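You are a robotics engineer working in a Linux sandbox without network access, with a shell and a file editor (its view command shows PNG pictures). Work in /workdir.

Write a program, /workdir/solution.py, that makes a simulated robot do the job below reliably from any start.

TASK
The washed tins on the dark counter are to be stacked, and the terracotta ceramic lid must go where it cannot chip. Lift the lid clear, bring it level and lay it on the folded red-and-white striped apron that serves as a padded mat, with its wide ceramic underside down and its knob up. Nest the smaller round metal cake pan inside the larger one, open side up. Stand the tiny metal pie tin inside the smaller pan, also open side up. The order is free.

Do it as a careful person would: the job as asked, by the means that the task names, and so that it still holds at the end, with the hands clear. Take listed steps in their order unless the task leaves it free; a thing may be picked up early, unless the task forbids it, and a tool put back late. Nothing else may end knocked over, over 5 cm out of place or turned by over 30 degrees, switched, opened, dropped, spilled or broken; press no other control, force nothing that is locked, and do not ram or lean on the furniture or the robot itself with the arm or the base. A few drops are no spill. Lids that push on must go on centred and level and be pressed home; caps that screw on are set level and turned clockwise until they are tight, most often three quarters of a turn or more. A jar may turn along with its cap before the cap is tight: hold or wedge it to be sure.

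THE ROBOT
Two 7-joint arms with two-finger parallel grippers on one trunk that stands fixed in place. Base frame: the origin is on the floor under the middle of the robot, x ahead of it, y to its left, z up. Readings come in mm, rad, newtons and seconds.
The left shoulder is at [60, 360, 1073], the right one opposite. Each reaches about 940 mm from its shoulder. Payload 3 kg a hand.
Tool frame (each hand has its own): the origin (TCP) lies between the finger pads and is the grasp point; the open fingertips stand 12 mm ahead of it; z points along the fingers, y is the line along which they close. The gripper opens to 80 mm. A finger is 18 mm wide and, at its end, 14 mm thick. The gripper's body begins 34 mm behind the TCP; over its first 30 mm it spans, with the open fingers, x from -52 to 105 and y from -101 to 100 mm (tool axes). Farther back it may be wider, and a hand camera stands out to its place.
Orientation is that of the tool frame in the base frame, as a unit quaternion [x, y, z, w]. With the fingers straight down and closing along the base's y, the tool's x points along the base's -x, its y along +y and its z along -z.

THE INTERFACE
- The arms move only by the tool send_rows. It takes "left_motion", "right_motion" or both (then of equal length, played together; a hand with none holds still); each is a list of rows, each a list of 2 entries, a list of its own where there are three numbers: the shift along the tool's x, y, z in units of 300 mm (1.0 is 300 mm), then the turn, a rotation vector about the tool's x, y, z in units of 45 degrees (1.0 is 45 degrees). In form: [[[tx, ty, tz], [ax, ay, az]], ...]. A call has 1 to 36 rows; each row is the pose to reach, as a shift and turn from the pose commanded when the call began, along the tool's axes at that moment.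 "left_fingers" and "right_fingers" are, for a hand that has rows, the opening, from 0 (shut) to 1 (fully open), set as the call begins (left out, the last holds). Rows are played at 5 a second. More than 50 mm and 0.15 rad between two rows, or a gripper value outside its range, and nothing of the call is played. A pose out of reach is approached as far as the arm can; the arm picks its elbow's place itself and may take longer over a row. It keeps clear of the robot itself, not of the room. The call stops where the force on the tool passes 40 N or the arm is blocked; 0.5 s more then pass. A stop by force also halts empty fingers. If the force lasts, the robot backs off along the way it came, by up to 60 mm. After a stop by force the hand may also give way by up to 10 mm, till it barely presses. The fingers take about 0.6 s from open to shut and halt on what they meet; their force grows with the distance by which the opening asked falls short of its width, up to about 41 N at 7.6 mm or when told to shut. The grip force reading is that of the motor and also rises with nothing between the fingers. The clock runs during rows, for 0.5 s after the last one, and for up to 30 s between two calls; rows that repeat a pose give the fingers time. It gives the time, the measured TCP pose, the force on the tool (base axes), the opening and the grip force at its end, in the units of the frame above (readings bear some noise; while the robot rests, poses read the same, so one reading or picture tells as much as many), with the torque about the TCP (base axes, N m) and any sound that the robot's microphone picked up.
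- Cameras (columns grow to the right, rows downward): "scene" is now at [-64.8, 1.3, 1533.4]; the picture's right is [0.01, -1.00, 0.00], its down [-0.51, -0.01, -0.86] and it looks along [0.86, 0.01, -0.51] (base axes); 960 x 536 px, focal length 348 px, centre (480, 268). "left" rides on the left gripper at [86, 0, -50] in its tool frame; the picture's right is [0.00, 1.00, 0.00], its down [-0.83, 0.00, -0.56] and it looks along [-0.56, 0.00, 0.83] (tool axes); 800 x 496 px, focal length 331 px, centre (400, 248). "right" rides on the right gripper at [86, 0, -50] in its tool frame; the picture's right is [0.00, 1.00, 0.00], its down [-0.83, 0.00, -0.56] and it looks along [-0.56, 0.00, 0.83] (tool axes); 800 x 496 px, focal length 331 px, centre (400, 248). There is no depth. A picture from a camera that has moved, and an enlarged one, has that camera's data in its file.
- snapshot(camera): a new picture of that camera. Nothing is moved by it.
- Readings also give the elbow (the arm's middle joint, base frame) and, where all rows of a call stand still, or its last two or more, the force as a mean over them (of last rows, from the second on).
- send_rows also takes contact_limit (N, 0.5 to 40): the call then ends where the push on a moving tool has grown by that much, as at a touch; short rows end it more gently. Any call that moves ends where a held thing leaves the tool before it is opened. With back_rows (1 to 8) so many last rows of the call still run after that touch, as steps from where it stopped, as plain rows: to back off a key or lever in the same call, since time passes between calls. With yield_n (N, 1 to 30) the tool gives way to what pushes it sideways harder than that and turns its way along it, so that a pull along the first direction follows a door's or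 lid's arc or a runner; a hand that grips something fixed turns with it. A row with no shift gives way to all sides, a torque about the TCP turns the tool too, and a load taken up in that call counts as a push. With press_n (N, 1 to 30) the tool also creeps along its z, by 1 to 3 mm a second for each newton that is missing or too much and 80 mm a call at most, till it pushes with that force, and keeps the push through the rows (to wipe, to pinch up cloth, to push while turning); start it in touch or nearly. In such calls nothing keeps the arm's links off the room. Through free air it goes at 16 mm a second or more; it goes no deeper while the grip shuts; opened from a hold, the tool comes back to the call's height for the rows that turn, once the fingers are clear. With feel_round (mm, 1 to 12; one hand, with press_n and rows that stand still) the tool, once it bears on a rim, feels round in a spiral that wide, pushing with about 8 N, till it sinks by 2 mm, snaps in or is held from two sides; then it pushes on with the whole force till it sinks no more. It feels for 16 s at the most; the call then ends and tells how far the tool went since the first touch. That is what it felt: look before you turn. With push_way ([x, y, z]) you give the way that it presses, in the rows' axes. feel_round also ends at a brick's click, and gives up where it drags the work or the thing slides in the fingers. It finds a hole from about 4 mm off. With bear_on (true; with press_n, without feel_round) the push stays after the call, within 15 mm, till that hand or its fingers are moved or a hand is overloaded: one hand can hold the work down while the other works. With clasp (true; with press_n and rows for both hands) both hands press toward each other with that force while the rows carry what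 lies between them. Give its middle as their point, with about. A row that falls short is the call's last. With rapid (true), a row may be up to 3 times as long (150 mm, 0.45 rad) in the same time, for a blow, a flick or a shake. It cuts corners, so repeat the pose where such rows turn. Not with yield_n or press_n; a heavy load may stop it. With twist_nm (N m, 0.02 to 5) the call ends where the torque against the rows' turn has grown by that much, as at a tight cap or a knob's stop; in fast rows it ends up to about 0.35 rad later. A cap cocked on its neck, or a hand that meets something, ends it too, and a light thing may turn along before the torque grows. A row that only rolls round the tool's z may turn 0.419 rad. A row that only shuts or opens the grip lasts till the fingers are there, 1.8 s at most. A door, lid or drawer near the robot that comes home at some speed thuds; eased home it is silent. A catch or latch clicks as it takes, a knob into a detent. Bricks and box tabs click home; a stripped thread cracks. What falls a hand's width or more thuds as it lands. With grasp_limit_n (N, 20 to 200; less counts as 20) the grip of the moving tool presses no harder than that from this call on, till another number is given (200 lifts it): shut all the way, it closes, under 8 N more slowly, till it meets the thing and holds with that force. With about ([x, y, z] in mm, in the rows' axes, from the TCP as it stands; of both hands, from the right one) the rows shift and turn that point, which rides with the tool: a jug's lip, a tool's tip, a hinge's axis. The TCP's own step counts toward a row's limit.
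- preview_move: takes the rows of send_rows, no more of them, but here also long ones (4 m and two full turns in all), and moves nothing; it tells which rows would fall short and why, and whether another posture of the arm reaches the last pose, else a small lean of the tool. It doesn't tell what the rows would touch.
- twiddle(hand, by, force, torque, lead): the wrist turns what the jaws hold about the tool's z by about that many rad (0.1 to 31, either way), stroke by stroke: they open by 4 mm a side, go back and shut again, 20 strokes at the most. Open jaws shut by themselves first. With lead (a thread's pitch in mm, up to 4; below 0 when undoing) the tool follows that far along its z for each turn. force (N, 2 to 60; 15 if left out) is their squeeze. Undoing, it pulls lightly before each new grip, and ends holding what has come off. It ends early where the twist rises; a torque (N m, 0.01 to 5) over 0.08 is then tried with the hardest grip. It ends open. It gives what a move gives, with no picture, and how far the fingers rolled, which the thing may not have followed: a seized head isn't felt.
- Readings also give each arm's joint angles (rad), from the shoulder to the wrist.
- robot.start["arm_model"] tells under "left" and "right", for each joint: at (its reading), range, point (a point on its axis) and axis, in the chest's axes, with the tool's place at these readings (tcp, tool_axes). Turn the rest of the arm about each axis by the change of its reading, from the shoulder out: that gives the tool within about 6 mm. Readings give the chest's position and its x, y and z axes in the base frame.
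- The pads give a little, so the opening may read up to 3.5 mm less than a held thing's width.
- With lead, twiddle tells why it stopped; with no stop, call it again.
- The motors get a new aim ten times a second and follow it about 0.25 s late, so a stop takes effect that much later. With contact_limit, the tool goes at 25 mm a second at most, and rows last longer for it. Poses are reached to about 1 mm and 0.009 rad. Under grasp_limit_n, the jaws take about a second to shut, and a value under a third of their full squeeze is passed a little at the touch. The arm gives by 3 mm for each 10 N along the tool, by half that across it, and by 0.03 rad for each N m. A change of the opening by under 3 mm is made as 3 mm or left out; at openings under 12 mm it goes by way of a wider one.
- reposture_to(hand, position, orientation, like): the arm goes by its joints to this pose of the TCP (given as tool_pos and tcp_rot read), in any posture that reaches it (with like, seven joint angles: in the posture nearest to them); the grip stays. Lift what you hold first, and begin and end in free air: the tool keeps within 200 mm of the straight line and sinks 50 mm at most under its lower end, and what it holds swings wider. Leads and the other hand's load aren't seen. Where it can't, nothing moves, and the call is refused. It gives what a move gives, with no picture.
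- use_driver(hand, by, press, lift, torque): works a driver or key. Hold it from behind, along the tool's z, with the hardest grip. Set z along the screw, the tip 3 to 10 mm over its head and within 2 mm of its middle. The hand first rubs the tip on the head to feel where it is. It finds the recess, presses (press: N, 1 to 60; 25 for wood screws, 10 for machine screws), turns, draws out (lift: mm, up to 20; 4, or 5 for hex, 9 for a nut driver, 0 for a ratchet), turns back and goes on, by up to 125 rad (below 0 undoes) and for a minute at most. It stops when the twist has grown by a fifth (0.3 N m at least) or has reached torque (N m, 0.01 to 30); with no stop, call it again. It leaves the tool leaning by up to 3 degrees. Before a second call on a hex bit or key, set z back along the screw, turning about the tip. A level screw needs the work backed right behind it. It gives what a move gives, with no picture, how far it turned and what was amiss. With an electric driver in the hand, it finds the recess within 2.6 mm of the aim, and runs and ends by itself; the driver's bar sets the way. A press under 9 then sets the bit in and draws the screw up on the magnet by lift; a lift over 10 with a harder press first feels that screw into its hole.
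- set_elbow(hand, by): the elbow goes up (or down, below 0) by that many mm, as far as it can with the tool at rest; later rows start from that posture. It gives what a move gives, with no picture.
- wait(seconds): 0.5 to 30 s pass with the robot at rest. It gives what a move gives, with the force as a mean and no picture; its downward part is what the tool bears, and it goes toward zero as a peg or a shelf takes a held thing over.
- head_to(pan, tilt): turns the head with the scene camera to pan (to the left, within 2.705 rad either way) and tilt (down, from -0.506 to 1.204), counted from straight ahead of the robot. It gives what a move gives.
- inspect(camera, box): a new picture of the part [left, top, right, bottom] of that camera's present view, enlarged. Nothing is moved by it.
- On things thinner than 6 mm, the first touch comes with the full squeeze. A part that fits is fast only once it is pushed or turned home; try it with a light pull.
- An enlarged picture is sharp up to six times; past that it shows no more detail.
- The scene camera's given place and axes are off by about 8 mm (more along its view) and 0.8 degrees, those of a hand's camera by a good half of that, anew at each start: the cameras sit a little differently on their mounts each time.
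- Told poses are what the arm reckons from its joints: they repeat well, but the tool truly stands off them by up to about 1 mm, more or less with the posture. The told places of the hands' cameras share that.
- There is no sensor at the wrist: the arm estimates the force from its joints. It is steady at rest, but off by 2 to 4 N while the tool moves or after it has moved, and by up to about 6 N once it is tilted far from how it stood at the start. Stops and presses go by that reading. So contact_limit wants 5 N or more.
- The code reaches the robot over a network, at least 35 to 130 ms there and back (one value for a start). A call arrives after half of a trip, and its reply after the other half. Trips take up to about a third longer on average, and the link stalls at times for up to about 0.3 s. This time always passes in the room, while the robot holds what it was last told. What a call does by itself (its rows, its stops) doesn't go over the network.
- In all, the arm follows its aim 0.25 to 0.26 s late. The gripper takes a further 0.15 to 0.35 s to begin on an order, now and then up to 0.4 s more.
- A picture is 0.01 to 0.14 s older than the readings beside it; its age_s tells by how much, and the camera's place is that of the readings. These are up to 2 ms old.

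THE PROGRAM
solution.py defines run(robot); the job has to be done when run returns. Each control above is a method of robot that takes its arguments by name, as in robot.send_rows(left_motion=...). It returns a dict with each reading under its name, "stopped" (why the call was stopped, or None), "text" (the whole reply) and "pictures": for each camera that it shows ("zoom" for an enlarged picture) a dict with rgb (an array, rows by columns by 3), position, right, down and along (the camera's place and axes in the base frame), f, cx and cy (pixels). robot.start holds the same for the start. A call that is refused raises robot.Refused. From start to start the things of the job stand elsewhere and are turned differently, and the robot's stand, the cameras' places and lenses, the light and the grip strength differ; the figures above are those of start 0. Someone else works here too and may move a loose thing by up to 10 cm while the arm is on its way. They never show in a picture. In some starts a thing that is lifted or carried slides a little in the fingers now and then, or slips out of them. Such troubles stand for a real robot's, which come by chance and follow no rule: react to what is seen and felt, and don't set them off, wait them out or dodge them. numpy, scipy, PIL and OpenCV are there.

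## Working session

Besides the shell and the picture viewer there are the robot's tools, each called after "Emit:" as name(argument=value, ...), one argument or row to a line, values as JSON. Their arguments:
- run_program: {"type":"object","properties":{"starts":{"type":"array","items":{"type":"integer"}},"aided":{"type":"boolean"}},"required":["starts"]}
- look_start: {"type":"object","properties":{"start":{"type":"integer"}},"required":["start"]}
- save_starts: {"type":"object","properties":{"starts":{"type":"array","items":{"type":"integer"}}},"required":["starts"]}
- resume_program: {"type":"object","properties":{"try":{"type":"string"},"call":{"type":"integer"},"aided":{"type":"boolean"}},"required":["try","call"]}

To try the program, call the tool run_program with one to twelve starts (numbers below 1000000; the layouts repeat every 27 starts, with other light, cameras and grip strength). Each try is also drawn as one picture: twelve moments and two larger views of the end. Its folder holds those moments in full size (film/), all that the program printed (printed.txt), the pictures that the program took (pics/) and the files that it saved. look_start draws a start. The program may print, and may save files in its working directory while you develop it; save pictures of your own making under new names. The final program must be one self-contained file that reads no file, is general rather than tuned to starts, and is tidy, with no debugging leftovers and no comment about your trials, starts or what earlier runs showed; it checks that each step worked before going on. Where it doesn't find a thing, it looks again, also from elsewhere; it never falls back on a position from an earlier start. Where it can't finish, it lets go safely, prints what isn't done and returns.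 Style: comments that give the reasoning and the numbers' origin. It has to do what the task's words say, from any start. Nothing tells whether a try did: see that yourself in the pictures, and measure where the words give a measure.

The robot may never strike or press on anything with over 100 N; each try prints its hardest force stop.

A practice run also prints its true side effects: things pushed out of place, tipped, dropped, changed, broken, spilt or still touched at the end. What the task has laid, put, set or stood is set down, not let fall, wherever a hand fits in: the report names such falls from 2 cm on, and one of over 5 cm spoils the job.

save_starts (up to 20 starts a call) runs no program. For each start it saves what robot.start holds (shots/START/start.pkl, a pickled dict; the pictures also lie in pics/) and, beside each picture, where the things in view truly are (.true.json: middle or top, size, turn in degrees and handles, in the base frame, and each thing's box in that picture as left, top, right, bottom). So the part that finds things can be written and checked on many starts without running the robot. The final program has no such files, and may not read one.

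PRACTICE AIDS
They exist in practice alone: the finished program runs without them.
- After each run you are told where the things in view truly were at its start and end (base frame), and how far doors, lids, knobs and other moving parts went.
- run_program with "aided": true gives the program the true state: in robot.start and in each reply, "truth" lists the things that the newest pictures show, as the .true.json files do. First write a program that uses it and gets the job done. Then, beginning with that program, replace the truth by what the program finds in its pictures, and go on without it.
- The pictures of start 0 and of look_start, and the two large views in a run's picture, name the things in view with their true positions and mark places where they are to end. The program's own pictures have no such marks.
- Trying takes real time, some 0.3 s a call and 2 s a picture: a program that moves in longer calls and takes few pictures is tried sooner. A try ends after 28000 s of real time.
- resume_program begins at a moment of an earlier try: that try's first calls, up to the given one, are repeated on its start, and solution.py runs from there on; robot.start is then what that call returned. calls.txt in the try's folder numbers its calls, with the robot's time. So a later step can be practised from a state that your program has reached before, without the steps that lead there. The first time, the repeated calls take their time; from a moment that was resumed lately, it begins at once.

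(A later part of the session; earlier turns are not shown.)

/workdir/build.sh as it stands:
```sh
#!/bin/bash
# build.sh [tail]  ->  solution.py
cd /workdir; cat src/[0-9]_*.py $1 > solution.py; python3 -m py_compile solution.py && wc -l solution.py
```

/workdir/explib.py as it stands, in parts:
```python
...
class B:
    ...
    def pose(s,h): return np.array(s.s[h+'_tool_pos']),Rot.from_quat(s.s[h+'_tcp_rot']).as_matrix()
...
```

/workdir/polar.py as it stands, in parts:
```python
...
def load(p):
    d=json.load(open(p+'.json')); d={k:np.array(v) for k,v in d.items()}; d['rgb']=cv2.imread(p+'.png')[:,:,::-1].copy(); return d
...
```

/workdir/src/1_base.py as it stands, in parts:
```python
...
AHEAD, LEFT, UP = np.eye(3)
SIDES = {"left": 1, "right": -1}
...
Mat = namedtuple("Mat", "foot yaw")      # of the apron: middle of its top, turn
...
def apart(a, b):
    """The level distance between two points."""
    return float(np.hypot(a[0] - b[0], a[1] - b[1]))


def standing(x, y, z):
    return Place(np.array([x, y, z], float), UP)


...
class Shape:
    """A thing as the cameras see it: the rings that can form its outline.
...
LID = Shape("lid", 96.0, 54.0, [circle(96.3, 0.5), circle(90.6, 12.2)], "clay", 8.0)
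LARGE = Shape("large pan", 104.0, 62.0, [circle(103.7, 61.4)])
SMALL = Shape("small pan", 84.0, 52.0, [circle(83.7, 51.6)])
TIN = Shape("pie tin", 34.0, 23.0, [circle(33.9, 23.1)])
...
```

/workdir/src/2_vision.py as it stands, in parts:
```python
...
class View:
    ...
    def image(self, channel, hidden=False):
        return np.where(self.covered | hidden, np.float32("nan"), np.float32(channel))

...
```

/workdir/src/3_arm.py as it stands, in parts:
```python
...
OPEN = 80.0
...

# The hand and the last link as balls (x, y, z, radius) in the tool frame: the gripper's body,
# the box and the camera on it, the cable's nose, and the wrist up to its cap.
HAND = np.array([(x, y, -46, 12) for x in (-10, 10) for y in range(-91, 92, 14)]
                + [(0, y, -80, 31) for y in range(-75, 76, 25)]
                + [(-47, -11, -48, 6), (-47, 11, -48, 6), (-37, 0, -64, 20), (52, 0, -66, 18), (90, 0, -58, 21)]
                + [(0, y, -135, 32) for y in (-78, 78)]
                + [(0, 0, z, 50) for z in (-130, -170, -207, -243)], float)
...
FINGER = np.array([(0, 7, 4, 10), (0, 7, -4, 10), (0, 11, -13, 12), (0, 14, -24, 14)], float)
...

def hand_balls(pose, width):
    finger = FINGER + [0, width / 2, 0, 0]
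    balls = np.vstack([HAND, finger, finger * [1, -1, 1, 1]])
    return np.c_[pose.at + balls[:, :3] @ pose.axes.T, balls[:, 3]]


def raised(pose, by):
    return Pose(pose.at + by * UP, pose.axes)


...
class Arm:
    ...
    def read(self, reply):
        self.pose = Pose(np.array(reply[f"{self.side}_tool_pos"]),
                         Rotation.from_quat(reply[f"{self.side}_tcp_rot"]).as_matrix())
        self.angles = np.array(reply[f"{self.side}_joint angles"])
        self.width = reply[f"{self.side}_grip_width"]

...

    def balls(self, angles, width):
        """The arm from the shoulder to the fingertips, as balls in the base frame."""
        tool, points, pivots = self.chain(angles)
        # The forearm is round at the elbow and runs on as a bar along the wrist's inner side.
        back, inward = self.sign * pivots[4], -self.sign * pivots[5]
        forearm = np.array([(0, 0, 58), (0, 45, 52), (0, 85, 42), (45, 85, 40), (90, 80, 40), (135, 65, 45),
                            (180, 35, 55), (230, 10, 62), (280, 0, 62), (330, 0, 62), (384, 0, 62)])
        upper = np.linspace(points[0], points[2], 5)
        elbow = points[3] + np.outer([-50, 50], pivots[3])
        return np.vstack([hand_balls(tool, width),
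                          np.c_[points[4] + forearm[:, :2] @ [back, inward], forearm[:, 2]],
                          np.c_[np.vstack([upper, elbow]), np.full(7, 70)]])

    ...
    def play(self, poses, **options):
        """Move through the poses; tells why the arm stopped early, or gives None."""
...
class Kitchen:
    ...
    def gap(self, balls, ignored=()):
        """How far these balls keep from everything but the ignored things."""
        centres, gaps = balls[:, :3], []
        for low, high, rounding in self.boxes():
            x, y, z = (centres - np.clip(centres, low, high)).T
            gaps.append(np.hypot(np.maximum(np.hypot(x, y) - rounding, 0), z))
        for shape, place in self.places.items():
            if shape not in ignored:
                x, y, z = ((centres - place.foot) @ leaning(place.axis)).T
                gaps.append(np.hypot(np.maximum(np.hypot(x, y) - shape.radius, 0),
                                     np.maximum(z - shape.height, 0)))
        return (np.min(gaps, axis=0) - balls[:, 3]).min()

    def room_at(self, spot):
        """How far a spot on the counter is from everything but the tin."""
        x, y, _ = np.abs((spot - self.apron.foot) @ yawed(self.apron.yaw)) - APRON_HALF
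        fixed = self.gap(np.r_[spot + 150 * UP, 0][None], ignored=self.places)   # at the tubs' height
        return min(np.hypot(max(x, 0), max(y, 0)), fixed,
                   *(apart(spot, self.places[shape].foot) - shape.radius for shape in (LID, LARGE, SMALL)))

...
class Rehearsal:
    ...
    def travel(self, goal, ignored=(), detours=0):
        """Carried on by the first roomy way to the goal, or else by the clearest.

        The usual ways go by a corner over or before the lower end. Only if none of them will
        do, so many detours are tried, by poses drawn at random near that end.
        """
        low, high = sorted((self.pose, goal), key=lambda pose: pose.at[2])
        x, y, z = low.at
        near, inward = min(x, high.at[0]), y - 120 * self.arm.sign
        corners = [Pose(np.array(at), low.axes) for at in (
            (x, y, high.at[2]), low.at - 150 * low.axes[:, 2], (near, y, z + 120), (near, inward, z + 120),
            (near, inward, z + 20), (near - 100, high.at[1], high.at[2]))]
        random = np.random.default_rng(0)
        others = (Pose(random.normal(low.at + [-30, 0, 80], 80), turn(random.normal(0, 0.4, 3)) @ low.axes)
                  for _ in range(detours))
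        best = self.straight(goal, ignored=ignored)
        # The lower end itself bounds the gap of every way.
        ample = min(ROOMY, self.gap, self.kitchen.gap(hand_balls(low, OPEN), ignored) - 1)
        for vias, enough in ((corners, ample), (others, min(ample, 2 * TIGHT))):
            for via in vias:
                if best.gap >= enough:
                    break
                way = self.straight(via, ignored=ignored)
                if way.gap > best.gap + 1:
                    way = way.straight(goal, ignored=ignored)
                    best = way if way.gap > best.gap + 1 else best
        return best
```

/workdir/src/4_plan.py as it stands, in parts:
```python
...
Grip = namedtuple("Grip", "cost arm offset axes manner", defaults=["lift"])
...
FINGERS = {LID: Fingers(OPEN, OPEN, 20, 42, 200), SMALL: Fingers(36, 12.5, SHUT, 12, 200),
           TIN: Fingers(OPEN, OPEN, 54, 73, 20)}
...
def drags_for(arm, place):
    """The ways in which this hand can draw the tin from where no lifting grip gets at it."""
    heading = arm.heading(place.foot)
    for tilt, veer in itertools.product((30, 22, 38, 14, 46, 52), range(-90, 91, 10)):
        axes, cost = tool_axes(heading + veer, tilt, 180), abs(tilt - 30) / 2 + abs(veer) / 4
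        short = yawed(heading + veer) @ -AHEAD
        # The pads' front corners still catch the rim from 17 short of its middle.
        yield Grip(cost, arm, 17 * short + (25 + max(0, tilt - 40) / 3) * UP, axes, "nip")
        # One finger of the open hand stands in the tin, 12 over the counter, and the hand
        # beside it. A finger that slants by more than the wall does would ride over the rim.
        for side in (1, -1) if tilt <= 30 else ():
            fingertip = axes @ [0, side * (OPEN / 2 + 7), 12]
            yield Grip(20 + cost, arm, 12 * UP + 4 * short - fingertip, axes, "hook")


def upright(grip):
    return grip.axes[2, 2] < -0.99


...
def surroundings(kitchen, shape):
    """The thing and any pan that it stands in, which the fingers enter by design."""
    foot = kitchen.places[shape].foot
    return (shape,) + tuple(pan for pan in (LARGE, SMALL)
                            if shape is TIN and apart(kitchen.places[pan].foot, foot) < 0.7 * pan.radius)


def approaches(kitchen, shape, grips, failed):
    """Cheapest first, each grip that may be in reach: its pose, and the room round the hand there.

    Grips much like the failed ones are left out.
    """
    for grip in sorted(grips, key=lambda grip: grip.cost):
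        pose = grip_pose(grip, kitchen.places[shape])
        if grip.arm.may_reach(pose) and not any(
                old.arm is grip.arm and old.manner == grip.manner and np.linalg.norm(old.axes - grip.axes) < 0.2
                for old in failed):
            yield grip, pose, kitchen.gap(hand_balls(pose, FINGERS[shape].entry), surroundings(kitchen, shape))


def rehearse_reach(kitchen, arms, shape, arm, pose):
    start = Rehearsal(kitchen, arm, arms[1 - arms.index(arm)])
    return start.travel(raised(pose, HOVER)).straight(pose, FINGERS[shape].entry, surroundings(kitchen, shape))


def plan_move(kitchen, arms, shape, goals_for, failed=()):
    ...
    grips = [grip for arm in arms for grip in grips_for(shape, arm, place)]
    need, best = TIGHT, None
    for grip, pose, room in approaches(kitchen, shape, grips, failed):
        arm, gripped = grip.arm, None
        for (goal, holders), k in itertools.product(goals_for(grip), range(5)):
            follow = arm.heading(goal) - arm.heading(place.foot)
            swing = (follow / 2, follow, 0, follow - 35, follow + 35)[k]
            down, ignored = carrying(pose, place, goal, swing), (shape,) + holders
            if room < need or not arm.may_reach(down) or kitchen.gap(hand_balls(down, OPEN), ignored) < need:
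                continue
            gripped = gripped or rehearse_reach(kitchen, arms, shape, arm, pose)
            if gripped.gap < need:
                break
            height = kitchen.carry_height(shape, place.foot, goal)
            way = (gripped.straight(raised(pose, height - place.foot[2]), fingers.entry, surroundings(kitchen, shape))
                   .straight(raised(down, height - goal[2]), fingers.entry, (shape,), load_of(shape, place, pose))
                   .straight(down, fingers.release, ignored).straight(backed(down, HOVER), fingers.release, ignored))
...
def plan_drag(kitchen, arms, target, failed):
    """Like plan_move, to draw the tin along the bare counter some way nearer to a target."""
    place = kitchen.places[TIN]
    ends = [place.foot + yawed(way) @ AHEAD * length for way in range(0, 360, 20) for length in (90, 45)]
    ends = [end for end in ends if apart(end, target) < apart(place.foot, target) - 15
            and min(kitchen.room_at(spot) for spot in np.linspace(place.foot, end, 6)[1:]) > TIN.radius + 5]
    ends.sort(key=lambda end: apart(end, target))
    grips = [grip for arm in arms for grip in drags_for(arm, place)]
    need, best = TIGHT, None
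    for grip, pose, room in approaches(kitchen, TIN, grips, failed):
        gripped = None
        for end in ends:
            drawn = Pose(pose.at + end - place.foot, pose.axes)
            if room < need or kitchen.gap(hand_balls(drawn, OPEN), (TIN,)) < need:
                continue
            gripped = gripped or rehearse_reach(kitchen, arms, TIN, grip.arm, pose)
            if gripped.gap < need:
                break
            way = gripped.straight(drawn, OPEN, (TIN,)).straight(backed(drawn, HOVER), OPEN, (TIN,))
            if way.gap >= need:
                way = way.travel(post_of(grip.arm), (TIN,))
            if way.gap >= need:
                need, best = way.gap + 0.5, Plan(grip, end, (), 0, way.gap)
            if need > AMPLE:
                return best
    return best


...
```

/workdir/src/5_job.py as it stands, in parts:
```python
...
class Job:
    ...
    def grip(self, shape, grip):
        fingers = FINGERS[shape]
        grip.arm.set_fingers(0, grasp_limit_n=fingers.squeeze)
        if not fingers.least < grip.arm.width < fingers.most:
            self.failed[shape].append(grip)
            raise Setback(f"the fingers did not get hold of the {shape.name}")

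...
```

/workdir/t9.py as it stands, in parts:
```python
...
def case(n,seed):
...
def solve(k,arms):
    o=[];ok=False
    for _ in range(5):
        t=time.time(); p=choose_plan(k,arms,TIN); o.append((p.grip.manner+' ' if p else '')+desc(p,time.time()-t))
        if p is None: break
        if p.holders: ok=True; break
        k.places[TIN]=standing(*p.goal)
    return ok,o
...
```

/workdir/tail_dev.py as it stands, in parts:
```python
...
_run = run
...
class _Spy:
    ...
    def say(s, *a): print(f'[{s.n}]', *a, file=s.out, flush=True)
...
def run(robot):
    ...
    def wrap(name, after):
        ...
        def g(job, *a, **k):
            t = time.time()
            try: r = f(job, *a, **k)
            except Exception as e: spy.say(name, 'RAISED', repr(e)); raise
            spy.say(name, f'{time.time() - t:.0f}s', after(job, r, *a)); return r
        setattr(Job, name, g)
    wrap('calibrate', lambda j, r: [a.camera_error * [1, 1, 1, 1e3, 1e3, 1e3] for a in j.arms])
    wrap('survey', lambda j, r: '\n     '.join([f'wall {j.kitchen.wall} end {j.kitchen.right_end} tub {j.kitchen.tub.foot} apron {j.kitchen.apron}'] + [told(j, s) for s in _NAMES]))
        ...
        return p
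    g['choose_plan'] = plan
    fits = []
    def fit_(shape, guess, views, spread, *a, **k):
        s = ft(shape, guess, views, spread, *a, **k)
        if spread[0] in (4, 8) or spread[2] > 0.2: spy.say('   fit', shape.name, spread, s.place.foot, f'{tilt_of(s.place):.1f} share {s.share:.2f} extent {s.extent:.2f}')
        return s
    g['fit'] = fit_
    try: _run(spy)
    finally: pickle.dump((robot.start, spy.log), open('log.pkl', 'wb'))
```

View /workdir/tmp_m.png

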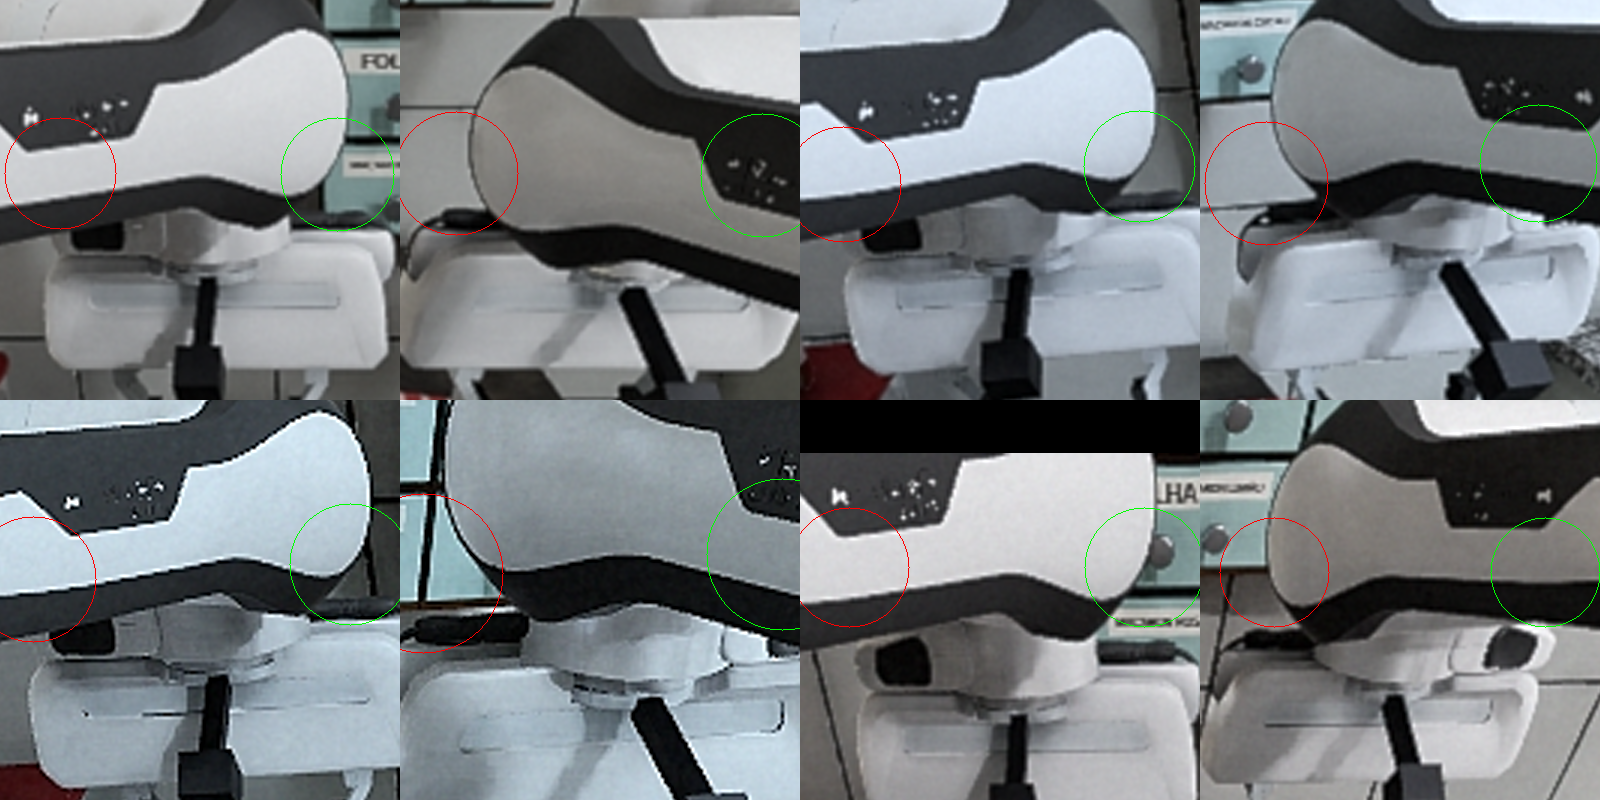

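```bash
cd /workdir && python3 - <<'EOF'
p='src/3_arm.py'; s=open(p).read()
s=s.replace('''# The hand and the last link as balls (x, y, z, radius) in the tool frame: the gripper's body,
# the box and the camera on it, the cable's nose, and the wrist up to its cap.''','''# The left hand and last link as balls (x, y, z, radius) in the tool frame: the gripper's body,
# the box and the camera on it, the nose and the cable opposite, and the wrist up to its cap.
# The right hand is its mirror image.''')
s=s.replace("+ [(0, y, -135, 32) for y in (-78, 78)]","+ [(0, 78, -126, 30), (0, -62, -110, 11), (0, -88, -108, 11)]")
a=s.index("def hand_balls"); b=s.index("def raised")
s=s[:a]+s[b:]
s=s.replace('''    def balls(self, angles, width):''','''    def hand_balls(self, pose, width=OPEN):
        finger = FINGER + [0, width / 2, 0, 0]
        balls = np.vstack([HAND * [1, self.sign, 1, 1], finger, finger * [1, -1, 1, 1]])
        return np.c_[pose.at + balls[:, :3] @ pose.axes.T, balls[:, 3]]

    def balls(self, angles, width):''')
s=s.replace("np.vstack([hand_balls(tool, width),","np.vstack([self.hand_balls(tool, width),").replace("self.kitchen.gap(hand_balls(low, OPEN), ignored)","self.kitchen.gap(self.arm.hand_balls(low), ignored)")
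s=s.replace("np.array([(0, 0, 58), (0, 45, 52),","np.array([(0, 0, 55), (0, 45, 52),")
s=s.replace('''                gaps.append(np.hypot(np.maximum(np.hypot(x, y) - shape.radius, 0),
                                     np.maximum(z - shape.height, 0)))
''','''                gaps += [np.hypot(np.maximum(np.hypot(x, y) - radius, 0), np.maximum(z - height, 0))
                         for radius, height in (LID_TIERS if shape is LID else [(shape.radius, shape.height)])]
''')
open(p,'w').write(s)
p='src/1_base.py'; s=open(p).read()
s=s.replace('''LARGE = Shape(''','''LID_TIERS = (96, 24), (65, 36), (22, 54)   # radius and height of its edge, dome and knob
LARGE = Shape(''')
open(p,'w').write(s)
p='src/4_plan.py'; s=open(p).read()
s=s.replace("kitchen.gap(hand_balls(pose, FINGERS[shape].entry), surroundings(kitchen, shape))","kitchen.gap(grip.arm.hand_balls(pose, FINGERS[shape].entry), surroundings(kitchen, shape))")
s=s.replace("kitchen.gap(hand_balls(down, OPEN), ignored)","kitchen.gap(arm.hand_balls(down), ignored)").replace("kitchen.gap(hand_balls(drawn, OPEN), (TIN,))","kitchen.gap(grip.arm.hand_balls(drawn), (TIN,))")
s=s.replace('''    ends = [end for end in ends if apart(end, target) < apart(place.foot, target) - 15
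            and min(kitchen.room_at(spot) for spot in np.linspace(place.foot, end, 6)[1:]) > TIN.radius + 5]
    ends.sort(key=lambda end: apart(end, target))
''','''    ends = [end for end in sorted(ends, key=awkwardness) if awkwardness(end) < awkwardness(place.foot) - 15
            and min(kitchen.room_at(spot) for spot in np.linspace(place.foot, end, 6)[1:]) > TIN.radius + 5]
''')
s=s.replace('''to draw the tin along the bare counter some way nearer to a target."""
    place = kitchen.places[TIN]
''','''to draw the tin along the bare counter, into the open or toward a target."""
    def awkwardness(spot):
        return apart(spot, target) - 2 * min(kitchen.room_at(spot), 100)

    place = kitchen.places[TIN]
''')
s=s.replace("itertools.product((30, 22, 38, 14, 46, 52), range(-90, 91, 10))","itertools.product((30, 22, 38, 14, 42, 6, 47, 53), range(-90, 91, 10))")
s=s.replace('''        # The pads' front corners still catch the rim from 17 short of its middle.
        yield Grip(cost, arm, 17 * short + (25 + max(0, tilt - 40) / 3) * UP, axes, "nip")
''','''        # The pads' front corners still catch the rim from up to 24 short of its middle.
        for by in (16, 24):
            yield Grip(cost + 4 * (by - 16), arm, by * short + (26 + max(0, tilt - 44) / 2) * UP, axes, "nip")
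''')
open(p,'w').write(s)
EOF
cat > t11.py <<'EOF'
from t9 import *
import re
rows=[l.split(' | ') for f in ('t9_1.txt','t9_2.txt','t9_3.txt') for l in open(f) if re.search('FAIL| g[5-9] ',l)]
for r in rows[int(sys.argv[1])::2]:
    n,seed=int(r[1]),int(r[2])
    k,arms,d=case(n,seed); f=k.places[TIN].foot; r=k.room_at(f)
    ok,o=solve(k,arms)
    print('OK  ' if ok else 'FAIL',n,seed,f[:2].round(),f'd{d:.0f} r{r:.0f}',*o,sep='|',flush=True)
EOF
export OMP_NUM_THREADS=1; python3 t11.py 0 > a.txt 2>&1 & python3 t11.py 1 > b.txt 2>&1; wait; cat a.txt b.txt | cut -c1-180
```

```text
FAIL|26|1|[968. -50.]|d971 r47|NONE 0.6s
OK  |19|2|[ 877. -198.]|d846 r100|lift r c42 t38 h1 s-2 g12 5.7s|lift r c4 t0 h0 s7 g20 0.2s
FAIL|26|3|[944. -31.]|d955 r71|NONE 1.1s
OK  |11|4|[951.  39.]|d959 r64|nip l c40 t47 h-20 s0 g30 0.3s|nip l c4 t38 h-22 s0 g22 1.5s|lift r c22 t30 h38 s7 g17 1.1s|lift l c0 t0 h0 s-7 g20 0.1s
FAIL|11|5|[949. -49.]|d954 r66|NONE 0.9s
OK  |5|6|[932. -18.]|d949 r83|nip r c40 t42 h31 s0 g7 1.7s|nip r c4 t38 h20 s0 g16 2.4s|lift l c28 t30 h7 s38 g18 2.2s|lift l c3 t0 h0 s-9 g20 0.3s
FAIL|19|6|[949. -80.]|d943 r66|NONE 2.0s
OK  |4|7|[832. 217.]|d799 r45|nip l c22 t30 h80 s0 g7 1.3s|lift l c4 t0 h0 s-6 g20 0.9s|lift r c0 t0 h0 s-9 g16 0.1s
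OK  |12|7|[795. 233.]|d760 r55|nip l c58 t38 h80 s0 g10 0.9s|lift l c4 t0 h0 s-14 g13 0.5s
OK  |18|7|[932. -22.]|d947 r83|nip l c44 t53 h-24 s0 g15 1.7s|nip l c6 t42 h-21 s0 g28 0.4s|lift l c20 t30 h-24 s-3 g19 0.5s|lift r c0 t0 h0 s-18 g16 0.1s
OK  |1|8|[908. 257.]|d867 r88|hook l c28 t30 h23 s0 g16 0.7s|lift l c35 t30 h48 s-53 g16 1.8s|lift l c0 t0 h0 s-4 g18 0.0s
OK  |18|8|[955.  51.]|d958 r60|nip l c40 t47 h-19 s0 g30 0.5s|lift l c20 t30 h-23 s-3 g19 0.5s|lift r c0 t0 h0 s-18 g16 0.1s
OK  |5|9|[947. -98.]|d936 r68|nip r c40 t42 h26 s0 g7 2.5s|lift r c22 t30 h6 s-7 g16 0.7s|lift l c0 t0 h0 s-7 g20 0.0s
OK  |19|9|[ 843. -156.]|d822 r80|hook r c29 t22 h-5 s0 g11 3.1s|hook r c36 t14 h-18 s0 g7 5.8s|hook r c40 t6 h-19 s0 g16 2.5s|lift r c4 t0 h0 s8 g18 0.1s
OK  |6|2|[930. -20.]|d946 r85|nip l c46 t53 h-14 s0 g24 2.7s|nip l c4 t38 h-26 s0 g28 4.7s|lift l c20 t30 h-24 s-4 g17 1.3s|lift r c3 t0 h0 s-9 g20 0.6s
OK  |18|3|[951.  23.]|d964 r64|nip l c44 t53 h-21 s0 g17 0.6s|lift l c26 t38 h-32 s-47 g16 0.6s|lift r c3 t0 h0 s-9 g20 0.3s
FAIL|4|4|[877. 223.]|d842 r72|NONE 1.2s
OK  |19|4|[ 845. -126.]|d833 r79|hook r c26 t22 h7 s0 g9 2.1s|lift r c34 t38 h-26 s0 g17 1.7s|lift r c0 t0 h0 s9 g20 0.0s
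OK  |23|5|[943. -62.]|d944 r72|nip r c38 t38 h9 s0 g7 2.3s|lift l c24 t38 h-24 s-8 g23 1.4s|lift r c0 t0 h0 s-10 g20 0.1s
OK  |12|6|[870. 247.]|d831 r48|nip l c29 t53 h62 s0 g10 1.2s|lift l c38 t30 h56 s17 g16 3.1s|lift l c0 t0 h0 s-6 g20 0.1s
OK  |23|6|[934. -40.]|d942 r81|nip r c38 t38 h10 s0 g15 2.5s|lift l c20 t30 h-25 s-3 g18 0.8s|lift r c0 t0 h0 s-10 g20 0.1s
OK  |6|7|[956.  42.]|d962 r59|nip l c44 t53 h-20 s0 g23 1.2s|lift l c22 t30 h-33 s-5 g16 1.4s|lift r c3 t0 h0 s-9 g20 0.5s
OK  |14|7|[ 799. -227.]|d765 r57|hook r c30 t14 h0 s0 g5 2.2s|lift r c22 t30 h5 s0 g18 1.0s|lift r c3 t0 h0 s-10 g20 0.3s
OK  |19|7|[ 901. -209.]|d867 r95|hook r c30 t30 h-30 s0 g10 4.6s|lift r c38 t30 h1 s-2 g11 6.8s|lift r c4 t0 h0 s7 g20 0.2s
FAIL|14|8|[ 795. -213.]|d764 r52|NONE 1.5s
FAIL|4|9|[881. 233.]|d844 r62|NONE 0.8s
OK  |13|9|[857. 326.]|d811 r58|nip l c58 t42 h78 s0 g14 0.8s|lift l c4 t0 h0 s-27 g20 0.3s
OK  |23|9|[938. -74.]|d936 r77|nip r c41 t38 h-2 s0 g14 3.1s|lift l c24 t38 h-25 s-7 g18 1.4s|lift r c0 t0 h0 s-10 g20 0.1s
```

```bash
cd /workdir && cat > t12.py <<'EOF'
from t9 import *
n,seed=int(sys.argv[1]),int(sys.argv[2])
k,arms,d=case(n,seed); place=k.places[TIN]
print({s.name:p.foot for s,p in k.places.items()},k.tub.foot,k.apron)
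grips=[g for a in arms for g in drags_for(a,place)]
rows=[]
for g,pose,room in approaches(k,TIN,grips,()):
    if room<0: continue
    w=rehearse_reach(k,arms,TIN,g.arm,pose)
    z=g.axes[:,2]
    if w.gap>-np.inf:
        b=g.arm.balls(w.angles,80); gs=[k.gap(x[None],(TIN,)) for x in b]; i=int(np.argmin(gs))
        rows.append((w.gap,g.manner,g.arm.side,round(np.degrees(np.arccos(-z[2]))),round(np.degrees(np.arctan2(z[1],z[0]))),round(room),'end',round(gs[i]),i-len(HAND)-8,b[i].round(),w.angles.round(1)))
print(len(rows))
for r in sorted(rows,key=lambda r:-r[0])[:10]: print(round(r[0]),*r[1:])
EOF
python3 t12.py 4 4; python3 t12.py 14 8
```

```text
{'lid': array([ 805., -458.,  925.]), 'large pan': array([ 663., -170.,  905.]), 'small pan': array([ 670., -170.,  909.]), 'pie tin': array([877.30291782, 222.64390167, 905.        ])} [703. 315. 905.] Mat(foot=array([ 805., -458.,  925.]), yaw=-172.0)
7
-1 hook left 30 30 1 end 1 -27 [820. 221. 997.  31.] [ 0.4  1.  -0.3  1.  -0.2  0.8 -2.2]
-3 hook left 22 20 4 end -3 0 [ 733.  175. 1094.   55.] [ 0.4  1.  -0.3  1.   0.   0.9 -2.5]
-9 hook left 14 10 16 end -7 0 [ 746.  183. 1110.   55.] [ 0.4  1.1 -0.3  0.8  0.2  1.  -2.8]
-11 hook left 22 10 4 end -11 0 [ 721.  183. 1090.   55.] [ 0.4  1.  -0.3  1.1  0.1  0.8 -2.7]
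-12 hook left 14 0 14 end -12 0 [ 736.  188. 1108.   55.] [ 0.4  1.  -0.3  1.   0.3  1.  -3. ]
-17 hook left 22 0 7 end -17 0 [ 711.  189. 1088.   55.] [ 0.4  0.9 -0.3  1.2  0.2  0.7 -3. ]
-17 hook left 14 -10 9 end -17 0 [ 728.  194. 1108.   55.] [ 0.4  1.  -0.3  1.   0.3  0.9 -3.2]
{'lid': array([ 787., -480.,  925.]), 'large pan': array([ 640., -198.,  905.]), 'small pan': array([ 647., -198.,  909.]), 'pie tin': array([ 794.9538388 , -212.94934893,  905.        ])} [680. 287. 905.] Mat(foot=array([ 787., -480.,  925.]), yaw=-81.0)
19
3 hook right 6 1 3 end 3 -19 [ 739. -250.  972.    6.] [ 0.7  0.8 -0.7  1.4  0.6  1.  -3.3]
3 hook right 14 -19 3 end 3 -20 [ 746. -158.  964.    6.] [ 0.8  0.9 -0.7  1.4  0.5  0.9 -2.8]
1 hook right 14 -29 1 end 1 -55 [ 750. -238.  971.   12.] [ 0.8  0.9 -0.7  1.3  0.5  0.9 -2.6]
1 nip right 6 -19 1 end 1 -20 [ 727. -202.  974.    6.] [ 0.8  0.9 -0.8  1.4  0.6  1.  -2.9]
1 nip right 6 -9 1 end 1 -20 [ 726. -214.  974.    6.] [ 0.8  0.9 -0.8  1.5  0.7  1.  -3.1]
1 nip right 6 -9 1 end 1 -20 [ 718. -212.  974.    6.] [ 0.8  0.8 -0.8  1.5  0.7  1.  -3.1]
1 nip right 6 1 1 end 1 -20 [ 727. -225.  974.    6.] [ 0.8  0.9 -0.9  1.5  0.7  1.  -3.3]
1 nip right 6 1 1 end 1 -20 [ 719. -226.  974.    6.] [ 0.8  0.8 -0.8  1.5  0.7  1.  -3.3]
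1 nip right 6 11 1 end 1 -20 [ 731. -237.  974.    6.] [ 0.7  0.8 -0.7  1.5  0.6  1.  -3.5]
0 nip right 6 -19 0 end 0 -51 [ 747. -234.  976.   12.] [ 0.8  0.8 -0.8  1.5  0.6  1.  -2.9]
```

```bash
cd /workdir && python3 - <<'EOF'
p='src/4_plan.py'; s=open(p).read()
a=s.index("        # One finger of the open hand"); b=s.index("def upright")
s=s[:a]+'''        # One finger of the open hand stands in the tin, 13 over the counter, where it has 14 of
        # play. A finger that slants by more than the wall does would ride over the rim.
        for side, by in itertools.product((1, -1), (0, 10)) if tilt <= 30 else ():
            fingertip = axes @ [0, side * (OPEN / 2 + 7 + by), 12]
            yield Grip(20 + cost + by, arm, 13 * UP - fingertip, axes, "hook")


'''+s[b:]
open(p,'w').write(s)
p='src/3_arm.py'; s=open(p).read()
s=s.replace('''                gaps += [np.hypot(np.maximum(np.hypot(x, y) - radius, 0), np.maximum(z - height, 0))
''','''                # These are placed to 2 mm, better than the furniture, and so are given 3.
                gaps += [np.hypot(np.maximum(np.hypot(x, y) - radius, 0), np.maximum(z - height, 0)) + 3
''')
open(p,'w').write(s)
EOF
export OMP_NUM_THREADS=1; python3 t11.py 0 > a.txt 2>&1 & python3 t11.py 1 > b.txt 2>&1; wait; cat a.txt b.txt | grep -E "FAIL| g[5-9] " | cut -c1-180; ./build.sh tail_dev.py; grep -n "survey" runs/008_start4/dev.txt runs/008_start19/dev.txt | cut -c1-60 | awk -F: '{c[$1]++; if (c[$1]<6) print}'
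```

```text
FAIL|26|1|[968. -50.]|d971 r47|NONE 0.5s
FAIL|26|3|[944. -31.]|d955 r71|NONE 0.9s
OK  |11|5|[949. -49.]|d954 r66|nip r c38 t42 h19 s0 g7 0.7s|nip r c4 t38 h21 s0 g21 1.5s|lift r c20 t30 h26 s14 g18 0.5s|lift l c0 t0 h0 s-7 g23 0.0s
OK  |19|6|[949. -80.]|d943 r66|nip r c6 t42 h18 s0 g7 1.7s|nip r c4 t38 h16 s0 g21 2.5s|nip l c4 t38 h-24 s0 g28 2.4s|lift l c24 t22 h-21 s-2 g16 0.5s|lift l c0 t0 h0 s-6 g23 0.0s
OK  |4|7|[832. 217.]|d799 r45|nip l c22 t30 h80 s0 g7 1.2s|lift l c4 t0 h0 s-6 g20 0.8s|lift r c0 t0 h0 s-9 g19 0.0s
OK  |5|9|[947. -98.]|d936 r68|nip r c6 t42 h16 s0 g9 2.4s|nip r c8 t42 h24 s0 g20 2.8s|lift r c34 t38 h-25 s14 g20 2.2s|lift l c0 t0 h0 s-7 g23 0.0s
OK  |4|4|[877. 223.]|d842 r72|hook l c40 t30 h30 s0 g9 1.6s|lift l c38 t30 h54 s21 g24 0.8s|lift r c0 t0 h0 s-9 g19 0.0s
OK  |23|5|[943. -62.]|d944 r72|nip r c43 t42 h-1 s0 g8 2.0s|lift l c26 t38 h-32 s-47 g16 0.9s|lift r c3 t0 h0 s-9 g23 0.5s
OK  |4|9|[881. 233.]|d844 r62|hook l c40 t30 h31 s0 g6 1.4s|lift l c38 t30 h55 s20 g20 0.7s|lift r c0 t0 h0 s-9 g19 0.0s
1355 solution.py
runs/008_start4/dev.txt:16:[24] survey 6s wall 1016.5 end -5
runs/008_start4/dev.txt:52:[48] survey 9s wall 1016.5 end -5
runs/008_start4/dev.txt:90:[74] survey 13s wall 1015.0 end -
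runs/008_start4/dev.txt:105:[82] survey 13s wall 1016.5 end 
runs/008_start4/dev.txt:113:[84] survey 8s wall 1016.5 end -
runs/008_start19/dev.txt:16:[24] survey 6s wall 1015.0 end -
runs/008_start19/dev.txt:52:[48] survey 9s wall 1015.0 end -
runs/008_start19/dev.txt:92:[76] survey 25s wall 1013.5 end 
runs/008_start19/dev.txt:105:[82] survey 14s wall 1013.5 end
runs/008_start19/dev.txt:113:[84] survey 8s wall 1013.5 end 
```

```bash
cd /workdir && python3 - <<'EOF'
s=open('tail_dev.py').read()
s=s.replace('''    try: _run(spy)
''','''    if 'arm_model' not in robot.start or robot.start['time'] > 0:
        import glob, re
        for f in sorted(glob.glob('/workdir/runs/*/log.pkl')):
            try: st, log = pickle.load(open(f, 'rb'))
            except Exception: continue
            hit = [i for i, e in enumerate(log) if abs(e[2]['time'] - robot.start['time']) < 3 and all(np.abs(np.subtract(e[2][h + '_tool_pos'], robot.start[h + '_tool_pos'])).max() < 0.25 for h in SIDES)]
            text = open(f.replace('log.pkl', 'dev.txt')).read()
            if hit and 'calibrate' in text: break
        spy.say('resumed from', f)
        spy.start = {**st, **robot.start}
        errs = [np.array(x.replace(',', ' ').split(), float) / [1, 1, 1, 1e3, 1e3, 1e3] for x in re.findall(r'array\\(\\[([^\\]]*)\\]', [l for l in text.split('\\n') if 'calibrate' in l][0])]
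        init = Job.__init__
        def init2(job, r):
            init(job, r); job.calibrated = True
            for a, e in zip(job.arms, errs): a.camera_error = e
            job.kitchen.places = {s: standing(0, 0, 0) for s in (LARGE, SMALL, TIN)}
            try: job.kitchen, = [k for i, k in pickle.load(open(f.replace('log.pkl', 'states.pkl'), 'rb')) if i <= hit[0] + 1][-1:]; job.kitchen.places = {s: job.kitchen.places[s.name] for s in _NAMES}
            except Exception: pass
        Job.__init__ = init2
    try: _run(spy)
''')
s=s.replace('''            spy.say(name, f'{time.time() - t:.0f}s', after(job, r, *a)); return r
''','''            spy.say(name, f'{time.time() - t:.0f}s', after(job, r, *a))
            return r
''')
s=s.replace("            try: job.kitchen, = [k for i, k in pickle.load(open(f.replace('log.pkl', 'states.pkl'), 'rb')) if i <= hit[0] + 1][-1:]; job.kitchen.places = {s: job.kitchen.places[s.name] for s in _NAMES}\n            except Exception: pass\n","")
open('tail_dev.py','w').write(s)
EOF
./build.sh tail_dev.py; cat > show.sh <<'EOF'
#!/bin/bash
# short view of a dev log
grep -v "rows . [0-9]* {} .* w [0-9.]*  \[\]" /workdir/runs/$1/dev.txt | grep -v '   fit' | grep -v "rows . [0-9]* {'contact_limit': 6} .* w [0-9.]*  \[\]" | grep -v "^     \(lid\|large\)" | sed "s/: the force on the tool changed.*//; s/'grasp_limit_n': //; s/apron Mat(foot=array//; s/  */ /g" | cut -c1-${2:-150}
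EOF
chmod +x show.sh
```

```text
1373 solution.py
```

Emit:
resume_program(
  try="runs/008_start4",
  call=84,
  aided=true,
)

```text
start 4: the program crashed; ended at 147 s after 0 calls; force stops 0; side effects: none; picture: runs/011_start4/film.png
truly, at the start (base frame, mm): filter lid middle [666.0, -170.0, 993.0], turned 0.0 degrees; folded apron middle [805.0, -458.0, 915.0], turned -172.0 degrees; small cake pan middle [612.0, 47.0, 931.0], turned 19.0 degrees; empty pie tin middle [901.0, 154.0, 917.0], turned 46.0 degrees; dirty pan top [612.0, 47.0, 909.0], turned 19.0 degrees; cocoa tub lid middle [703.0, 315.0, 1086.0], turned 0.0 degrees; cocoa tub middle [703.0, 315.0, 996.0], turned 0.0 degrees; round cake pan middle [663.0, -170.0, 936.0], turned 0.0 degrees; yellow macaron drawer middle [899.0, -344.0, 1273.0], slid to 0.0 (shut 0.0, open 115.0); brown macaron drawer middle [899.0, -472.0, 1273.0], slid to 0.0 (shut 0.0, open 115.0); oats tub lid middle [728.0, 510.0, 1076.0], turned 0.0 degrees; purple butterfly drawer middle [899.0, -344.0, 1358.0], slid to 0.0 (shut 0.0, open 115.0); matchbox middle [583.0, 490.0, 914.0], turned 8.0 degrees; orange butterfly drawer middle [899.0, -472.0, 1358.0], slid to 0.0 (shut 0.0, open 115.0); green macaron drawer middle [899.0, -216.0, 1273.0], slid to 0.0 (shut 0.0, open 115.0); brown leaf drawer middle [899.0, -216.0, 1358.0], slid to 0.0 (shut 0.0, open 115.0)
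truly, at the end (base frame, mm): filter lid middle [802.0, -449.0, 952.0], turned -60.0 degrees; folded apron middle [805.0, -458.0, 915.0], turned -172.0 degrees; small cake pan middle [667.0, -173.0, 935.0], turned 19.0 degrees; round pan top [660.0, -168.0, 909.0], turned 0.0 degrees; empty pie tin middle [873.0, 217.0, 917.0], turned 43.0 degrees; dirty pan top [667.0, -173.0, 913.0], turned 19.0 degrees; cocoa tub lid middle [703.0, 315.0, 1086.0], turned 0.0 degrees; yellow macaron drawer middle [899.0, -344.0, 1273.0], slid to 0.0 (shut 0.0, open 115.0); brown macaron drawer middle [899.0, -472.0, 1273.0], slid to 0.0 (shut 0.0, open 115.0); purple butterfly drawer middle [899.0, -344.0, 1358.0], slid to 0.0 (shut 0.0, open 115.0); orange butterfly drawer middle [899.0, -472.0, 1358.0], slid to 0.0 (shut 0.0, open 115.0); red heart drawer middle [899.0, -344.0, 1443.0], slid to 0.0 (shut 0.0, open 115.0); white heart drawer middle [899.0, -472.0, 1443.0], slid to 0.0 (shut 0.0, open 115.0); cocoa tub middle [703.0, 315.0, 996.0], turned 0.0 degrees; green macaron drawer middle [899.0, -216.0, 1273.0], slid to 0.0 (shut 0.0, open 115.0); brown leaf drawer middle [899.0, -216.0, 1358.0], slid to 0.0 (shut 0.0, open 115.0)
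truly, parts that move: yellow macaron drawer slides from 0 (shut) to 115 (open) mm: 0 at the start, 0 to 0 on the way, 0 at the end; brown macaron drawer slides from 0 (shut) to 115 (open) mm: 0 at the start, 0 to 0 on the way, 0 at the end; purple butterfly drawer slides from 0 (shut) to 115 (open) mm: 0 at the start, 0 to 0 on the way, 0 at the end; orange butterfly drawer slides from 0 (shut) to 115 (open) mm: 0 at the start, 0 to 0 on the way, 0 at the end; green macaron drawer slides from 0 (shut) to 115 (open) mm: 0 at the start, 0 to 0 on the way, 0 at the end; brown leaf drawer slides from 0 (shut) to 115 (open) mm: 0 at the start, 0 to 0 on the way, 0 at the end; pink macaron drawer slides from 0 (shut) to 115 (open) mm: 0 at the start, 0 to 0 on the way, 0 at the end; green leaf drawer slides from 0 (shut) to 115 (open) mm: 0 at the start, 0 to 0 on the way, 0 at the end
Traceback (most recent call last):
  File "solution.py", line 1360, in run
    hit = [i for i, e in enumerate(log) if abs(e[2]['time'] - robot.start['time']) < 3 and all(np.abs(np.subtract(e[2][h + '_tool_pos'], robot.start[h + '_tool_pos'])).max() < 0.25 for h in SIDES)]
                                               ~~~~^^^^^^^^
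KeyError: 'time'
```

Emit:
resume_program(
  try="runs/008_start19",
  call=84,
  aided=true,
)

```text
start 19: the program crashed; ended at 163 s after 0 calls; force stops 0; side effects: none; picture: runs/012_start19/film.png
truly, at the start (base frame, mm): filter lid middle [665.0, -120.0, 993.0], turned 0.0 degrees; folded apron middle [871.0, -403.0, 915.0], turned -15.0 degrees; small cake pan middle [671.0, 133.0, 931.0], turned -7.0 degrees; empty pie tin middle [902.0, -138.0, 917.0], turned -75.0 degrees; dirty pan top [671.0, 133.0, 909.0], turned -7.0 degrees; cocoa tub lid middle [702.0, 365.0, 1086.0], turned 0.0 degrees; cocoa tub middle [702.0, 365.0, 996.0], turned 0.0 degrees; yellow macaron drawer middle [899.0, -294.0, 1273.0], slid to 0.0 (shut 0.0, open 115.0); round cake pan middle [662.0, -120.0, 936.0], turned 0.0 degrees; green macaron drawer middle [899.0, -166.0, 1273.0], slid to 0.0 (shut 0.0, open 115.0); purple butterfly drawer middle [899.0, -294.0, 1358.0], slid to 0.0 (shut 0.0, open 115.0); orange butterfly drawer middle [899.0, -422.0, 1358.0], slid to 0.0 (shut 0.0, open 115.0); pink macaron drawer middle [899.0, -38.0, 1273.0], slid to 0.0 (shut 0.0, open 115.0); brown leaf drawer middle [899.0, -166.0, 1358.0], slid to 0.0 (shut 0.0, open 115.0); red heart drawer middle [899.0, -294.0, 1443.0], slid to 0.0 (shut 0.0, open 115.0); green leaf drawer middle [899.0, -38.0, 1358.0], slid to 0.0 (shut 0.0, open 115.0)
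truly, at the end (base frame, mm): filter lid middle [868.0, -392.0, 952.0], turned -12.0 degrees; folded apron middle [871.0, -403.0, 915.0], turned -15.0 degrees; small cake pan middle [667.0, -123.0, 935.0], turned -11.0 degrees; round pan top [660.0, -119.0, 909.0], turned -1.0 degrees; empty pie tin middle [954.0, -145.0, 917.0], turned -75.0 degrees; dirty pan top [667.0, -123.0, 913.0], turned -11.0 degrees; cocoa tub lid middle [702.0, 365.0, 1086.0], turned 0.0 degrees; brown macaron drawer middle [899.0, -422.0, 1273.0], slid to 0.0 (shut 0.0, open 115.0); orange butterfly drawer middle [899.0, -422.0, 1358.0], slid to 0.0 (shut 0.0, open 115.0); yellow macaron drawer middle [899.0, -294.0, 1273.0], slid to 0.0 (shut 0.0, open 115.0); purple butterfly drawer middle [899.0, -294.0, 1358.0], slid to 0.0 (shut 0.0, open 115.0); white heart drawer middle [899.0, -422.0, 1443.0], slid to 0.0 (shut 0.0, open 115.0); red heart drawer middle [899.0, -294.0, 1443.0], slid to 0.0 (shut 0.0, open 115.0); cocoa tub middle [702.0, 365.0, 996.0], turned 0.0 degrees; pink macaron drawer middle [899.0, -38.0, 1273.0], slid to 0.0 (shut 0.0, open 115.0); green leaf drawer middle [899.0, -38.0, 1358.0], slid to 0.0 (shut 0.0, open 115.0)
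truly, parts that move: yellow macaron drawer slides from 0 (shut) to 115 (open) mm: 0 at the start, 0 to 0 on the way, 0 at the end; green macaron drawer slides from 0 (shut) to 115 (open) mm: 0 at the start, 0 to 0 on the way, 0 at the end; purple butterfly drawer slides from 0 (shut) to 115 (open) mm: 0 at the start, 0 to 0 on the way, 0 at the end; orange butterfly drawer slides from 0 (shut) to 115 (open) mm: 0 at the start, 0 to 0 on the way, 0 at the end; pink macaron drawer slides from 0 (shut) to 115 (open) mm: 0 at the start, 0 to 0 on the way, 0 at the end; brown leaf drawer slides from 0 (shut) to 115 (open) mm: 0 at the start, 0 to 0 on the way, 0 at the end; red heart drawer slides from 0 (shut) to 115 (open) mm: 0 at the start, 0 to 0 on the way, 0 at the end; green leaf drawer slides from 0 (shut) to 115 (open) mm: 0 at the start, 0 to 0 on the way, 0 at the end
Traceback (most recent call last):
  File "solution.py", line 1360, in run
    hit = [i for i, e in enumerate(log) if abs(e[2]['time'] - robot.start['time']) < 3 and all(np.abs(np.subtract(e[2][h + '_tool_pos'], robot.start[h + '_tool_pos'])).max() < 0.25 for h in SIDES)]
                                               ~~~~^^^^^^^^
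KeyError: 'time'
```

```bash
cd /workdir && sed -i "s/if abs(e\[2\]\['time'\] - robot.start\['time'\]) < 3 and/if 'time' in e[2] and abs(e[2]['time'] - robot.start['time']) < 3 and/" tail_dev.py && ./build.sh tail_dev.py && sed -n '79,82p' runs/008_start4/calls.txt runs/008_start19/calls.txt; sed -n '79,82p' runs/008_start19/calls.txt; rm -rf runs/011_start4/log.pkl runs/012_start19/log.pkl
```

```text
1373 solution.py
79 139.8 s send_rows
80 144.6 s send_rows
81 144.7 s snapshot
82 144.8 s snapshot
79 154.6 s send_rows
80 159.7 s send_rows
81 159.7 s snapshot
82 159.8 s snapshot
```

Emit:
resume_program(
  try="runs/008_start4",
  call=80,
  aided=true,
)

```text
start 4: the program crashed; ended at 145 s after 0 calls; force stops 0; side effects: none; picture: runs/013_start4/film.png
truly, at the start (base frame, mm): filter lid middle [666.0, -170.0, 993.0], turned 0.0 degrees; folded apron middle [805.0, -458.0, 915.0], turned -172.0 degrees; small cake pan middle [612.0, 47.0, 931.0], turned 19.0 degrees; empty pie tin middle [901.0, 154.0, 917.0], turned 46.0 degrees; dirty pan top [612.0, 47.0, 909.0], turned 19.0 degrees; cocoa tub lid middle [703.0, 315.0, 1086.0], turned 0.0 degrees; cocoa tub middle [703.0, 315.0, 996.0], turned 0.0 degrees; round cake pan middle [663.0, -170.0, 936.0], turned 0.0 degrees; yellow macaron drawer middle [899.0, -344.0, 1273.0], slid to 0.0 (shut 0.0, open 115.0); brown macaron drawer middle [899.0, -472.0, 1273.0], slid to 0.0 (shut 0.0, open 115.0); oats tub lid middle [728.0, 510.0, 1076.0], turned 0.0 degrees; purple butterfly drawer middle [899.0, -344.0, 1358.0], slid to 0.0 (shut 0.0, open 115.0); matchbox middle [583.0, 490.0, 914.0], turned 8.0 degrees; orange butterfly drawer middle [899.0, -472.0, 1358.0],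 slid to 0.0 (shut 0.0, open 115.0); green macaron drawer middle [899.0, -216.0, 1273.0], slid to 0.0 (shut 0.0, open 115.0); brown leaf drawer middle [899.0, -216.0, 1358.0], slid to 0.0 (shut 0.0, open 115.0)
truly, at the end (base frame, mm): filter lid middle [802.0, -449.0, 952.0], turned -60.0 degrees; folded apron middle [805.0, -458.0, 915.0], turned -172.0 degrees; small cake pan middle [667.0, -173.0, 935.0], turned 19.0 degrees; round pan top [660.0, -168.0, 909.0], turned 0.0 degrees; empty pie tin middle [873.0, 217.0, 917.0], turned 43.0 degrees; dirty pan top [667.0, -173.0, 913.0], turned 19.0 degrees; cocoa tub lid middle [703.0, 315.0, 1086.0], turned 0.0 degrees; yellow macaron drawer middle [899.0, -344.0, 1273.0], slid to 0.0 (shut 0.0, open 115.0); brown macaron drawer middle [899.0, -472.0, 1273.0], slid to 0.0 (shut 0.0, open 115.0); purple butterfly drawer middle [899.0, -344.0, 1358.0], slid to 0.0 (shut 0.0, open 115.0); orange butterfly drawer middle [899.0, -472.0, 1358.0], slid to 0.0 (shut 0.0, open 115.0); red heart drawer middle [899.0, -344.0, 1443.0], slid to 0.0 (shut 0.0, open 115.0); white heart drawer middle [899.0, -472.0, 1443.0], slid to 0.0 (shut 0.0, open 115.0); cocoa tub middle [703.0, 315.0, 996.0], turned 0.0 degrees; green macaron drawer middle [899.0, -216.0, 1273.0], slid to 0.0 (shut 0.0, open 115.0); brown leaf drawer middle [899.0, -216.0, 1358.0], slid to 0.0 (shut 0.0, open 115.0)
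truly, parts that move: yellow macaron drawer slides from 0 (shut) to 115 (open) mm: 0 at the start, 0 to 0 on the way, 0 at the end; brown macaron drawer slides from 0 (shut) to 115 (open) mm: 0 at the start, 0 to 0 on the way, 0 at the end; purple butterfly drawer slides from 0 (shut) to 115 (open) mm: 0 at the start, 0 to 0 on the way, 0 at the end; orange butterfly drawer slides from 0 (shut) to 115 (open) mm: 0 at the start, 0 to 0 on the way, 0 at the end; green macaron drawer slides from 0 (shut) to 115 (open) mm: 0 at the start, 0 to 0 on the way, 0 at the end; brown leaf drawer slides from 0 (shut) to 115 (open) mm: 0 at the start, 0 to 0 on the way, 0 at the end; pink macaron drawer slides from 0 (shut) to 115 (open) mm: 0 at the start, 0 to 0 on the way, 0 at the end; green leaf drawer slides from 0 (shut) to 115 (open) mm: 0 at the start, 0 to 0 on the way, 0 at the end
Traceback (most recent call last):
  File "solution.py", line 1361, in run
    text = open(f.replace('log.pkl', 'dev.txt')).read()
           ~~~~^^^^^^^^^^^^^^^^^^^^^^^^^^^^^^^^^
FileNotFoundError: [Errno 2] No such file or directory: '/workdir/runs/004_start0/dev.txt'
```

```bash
cd /workdir && python3 - <<'EOF'
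s=open('tail_dev.py').read()
s=s.replace("""            try: st, log = pickle.load(open(f, 'rb'))
""","""            try: text = open(f.replace('log.pkl', 'dev.txt')).read(); st, log = pickle.load(open(f, 'rb'))
""").replace("""            text = open(f.replace('log.pkl', 'dev.txt')).read()
""","")
open('tail_dev.py','w').write(s)
EOF
./build.sh tail_dev.py; mkdir -p /tmp/dry && cd /tmp/dry && python3 - <<'EOF'
import pickle,runpy
st,log=pickle.load(open('/workdir/runs/008_start4/log.pkl','rb'))
class R:
    start=log[79][2]; Refused=RuntimeError
    def snapshot(s,**k): raise SystemExit('reached the first picture')
runpy.run_path('/workdir/solution.py')['run'](R())
EOF
cat /tmp/dry/dev.txt
```

```text
1372 solution.py
[0] resumed from /workdir/runs/008_start4/log.pklreached the first picture
```

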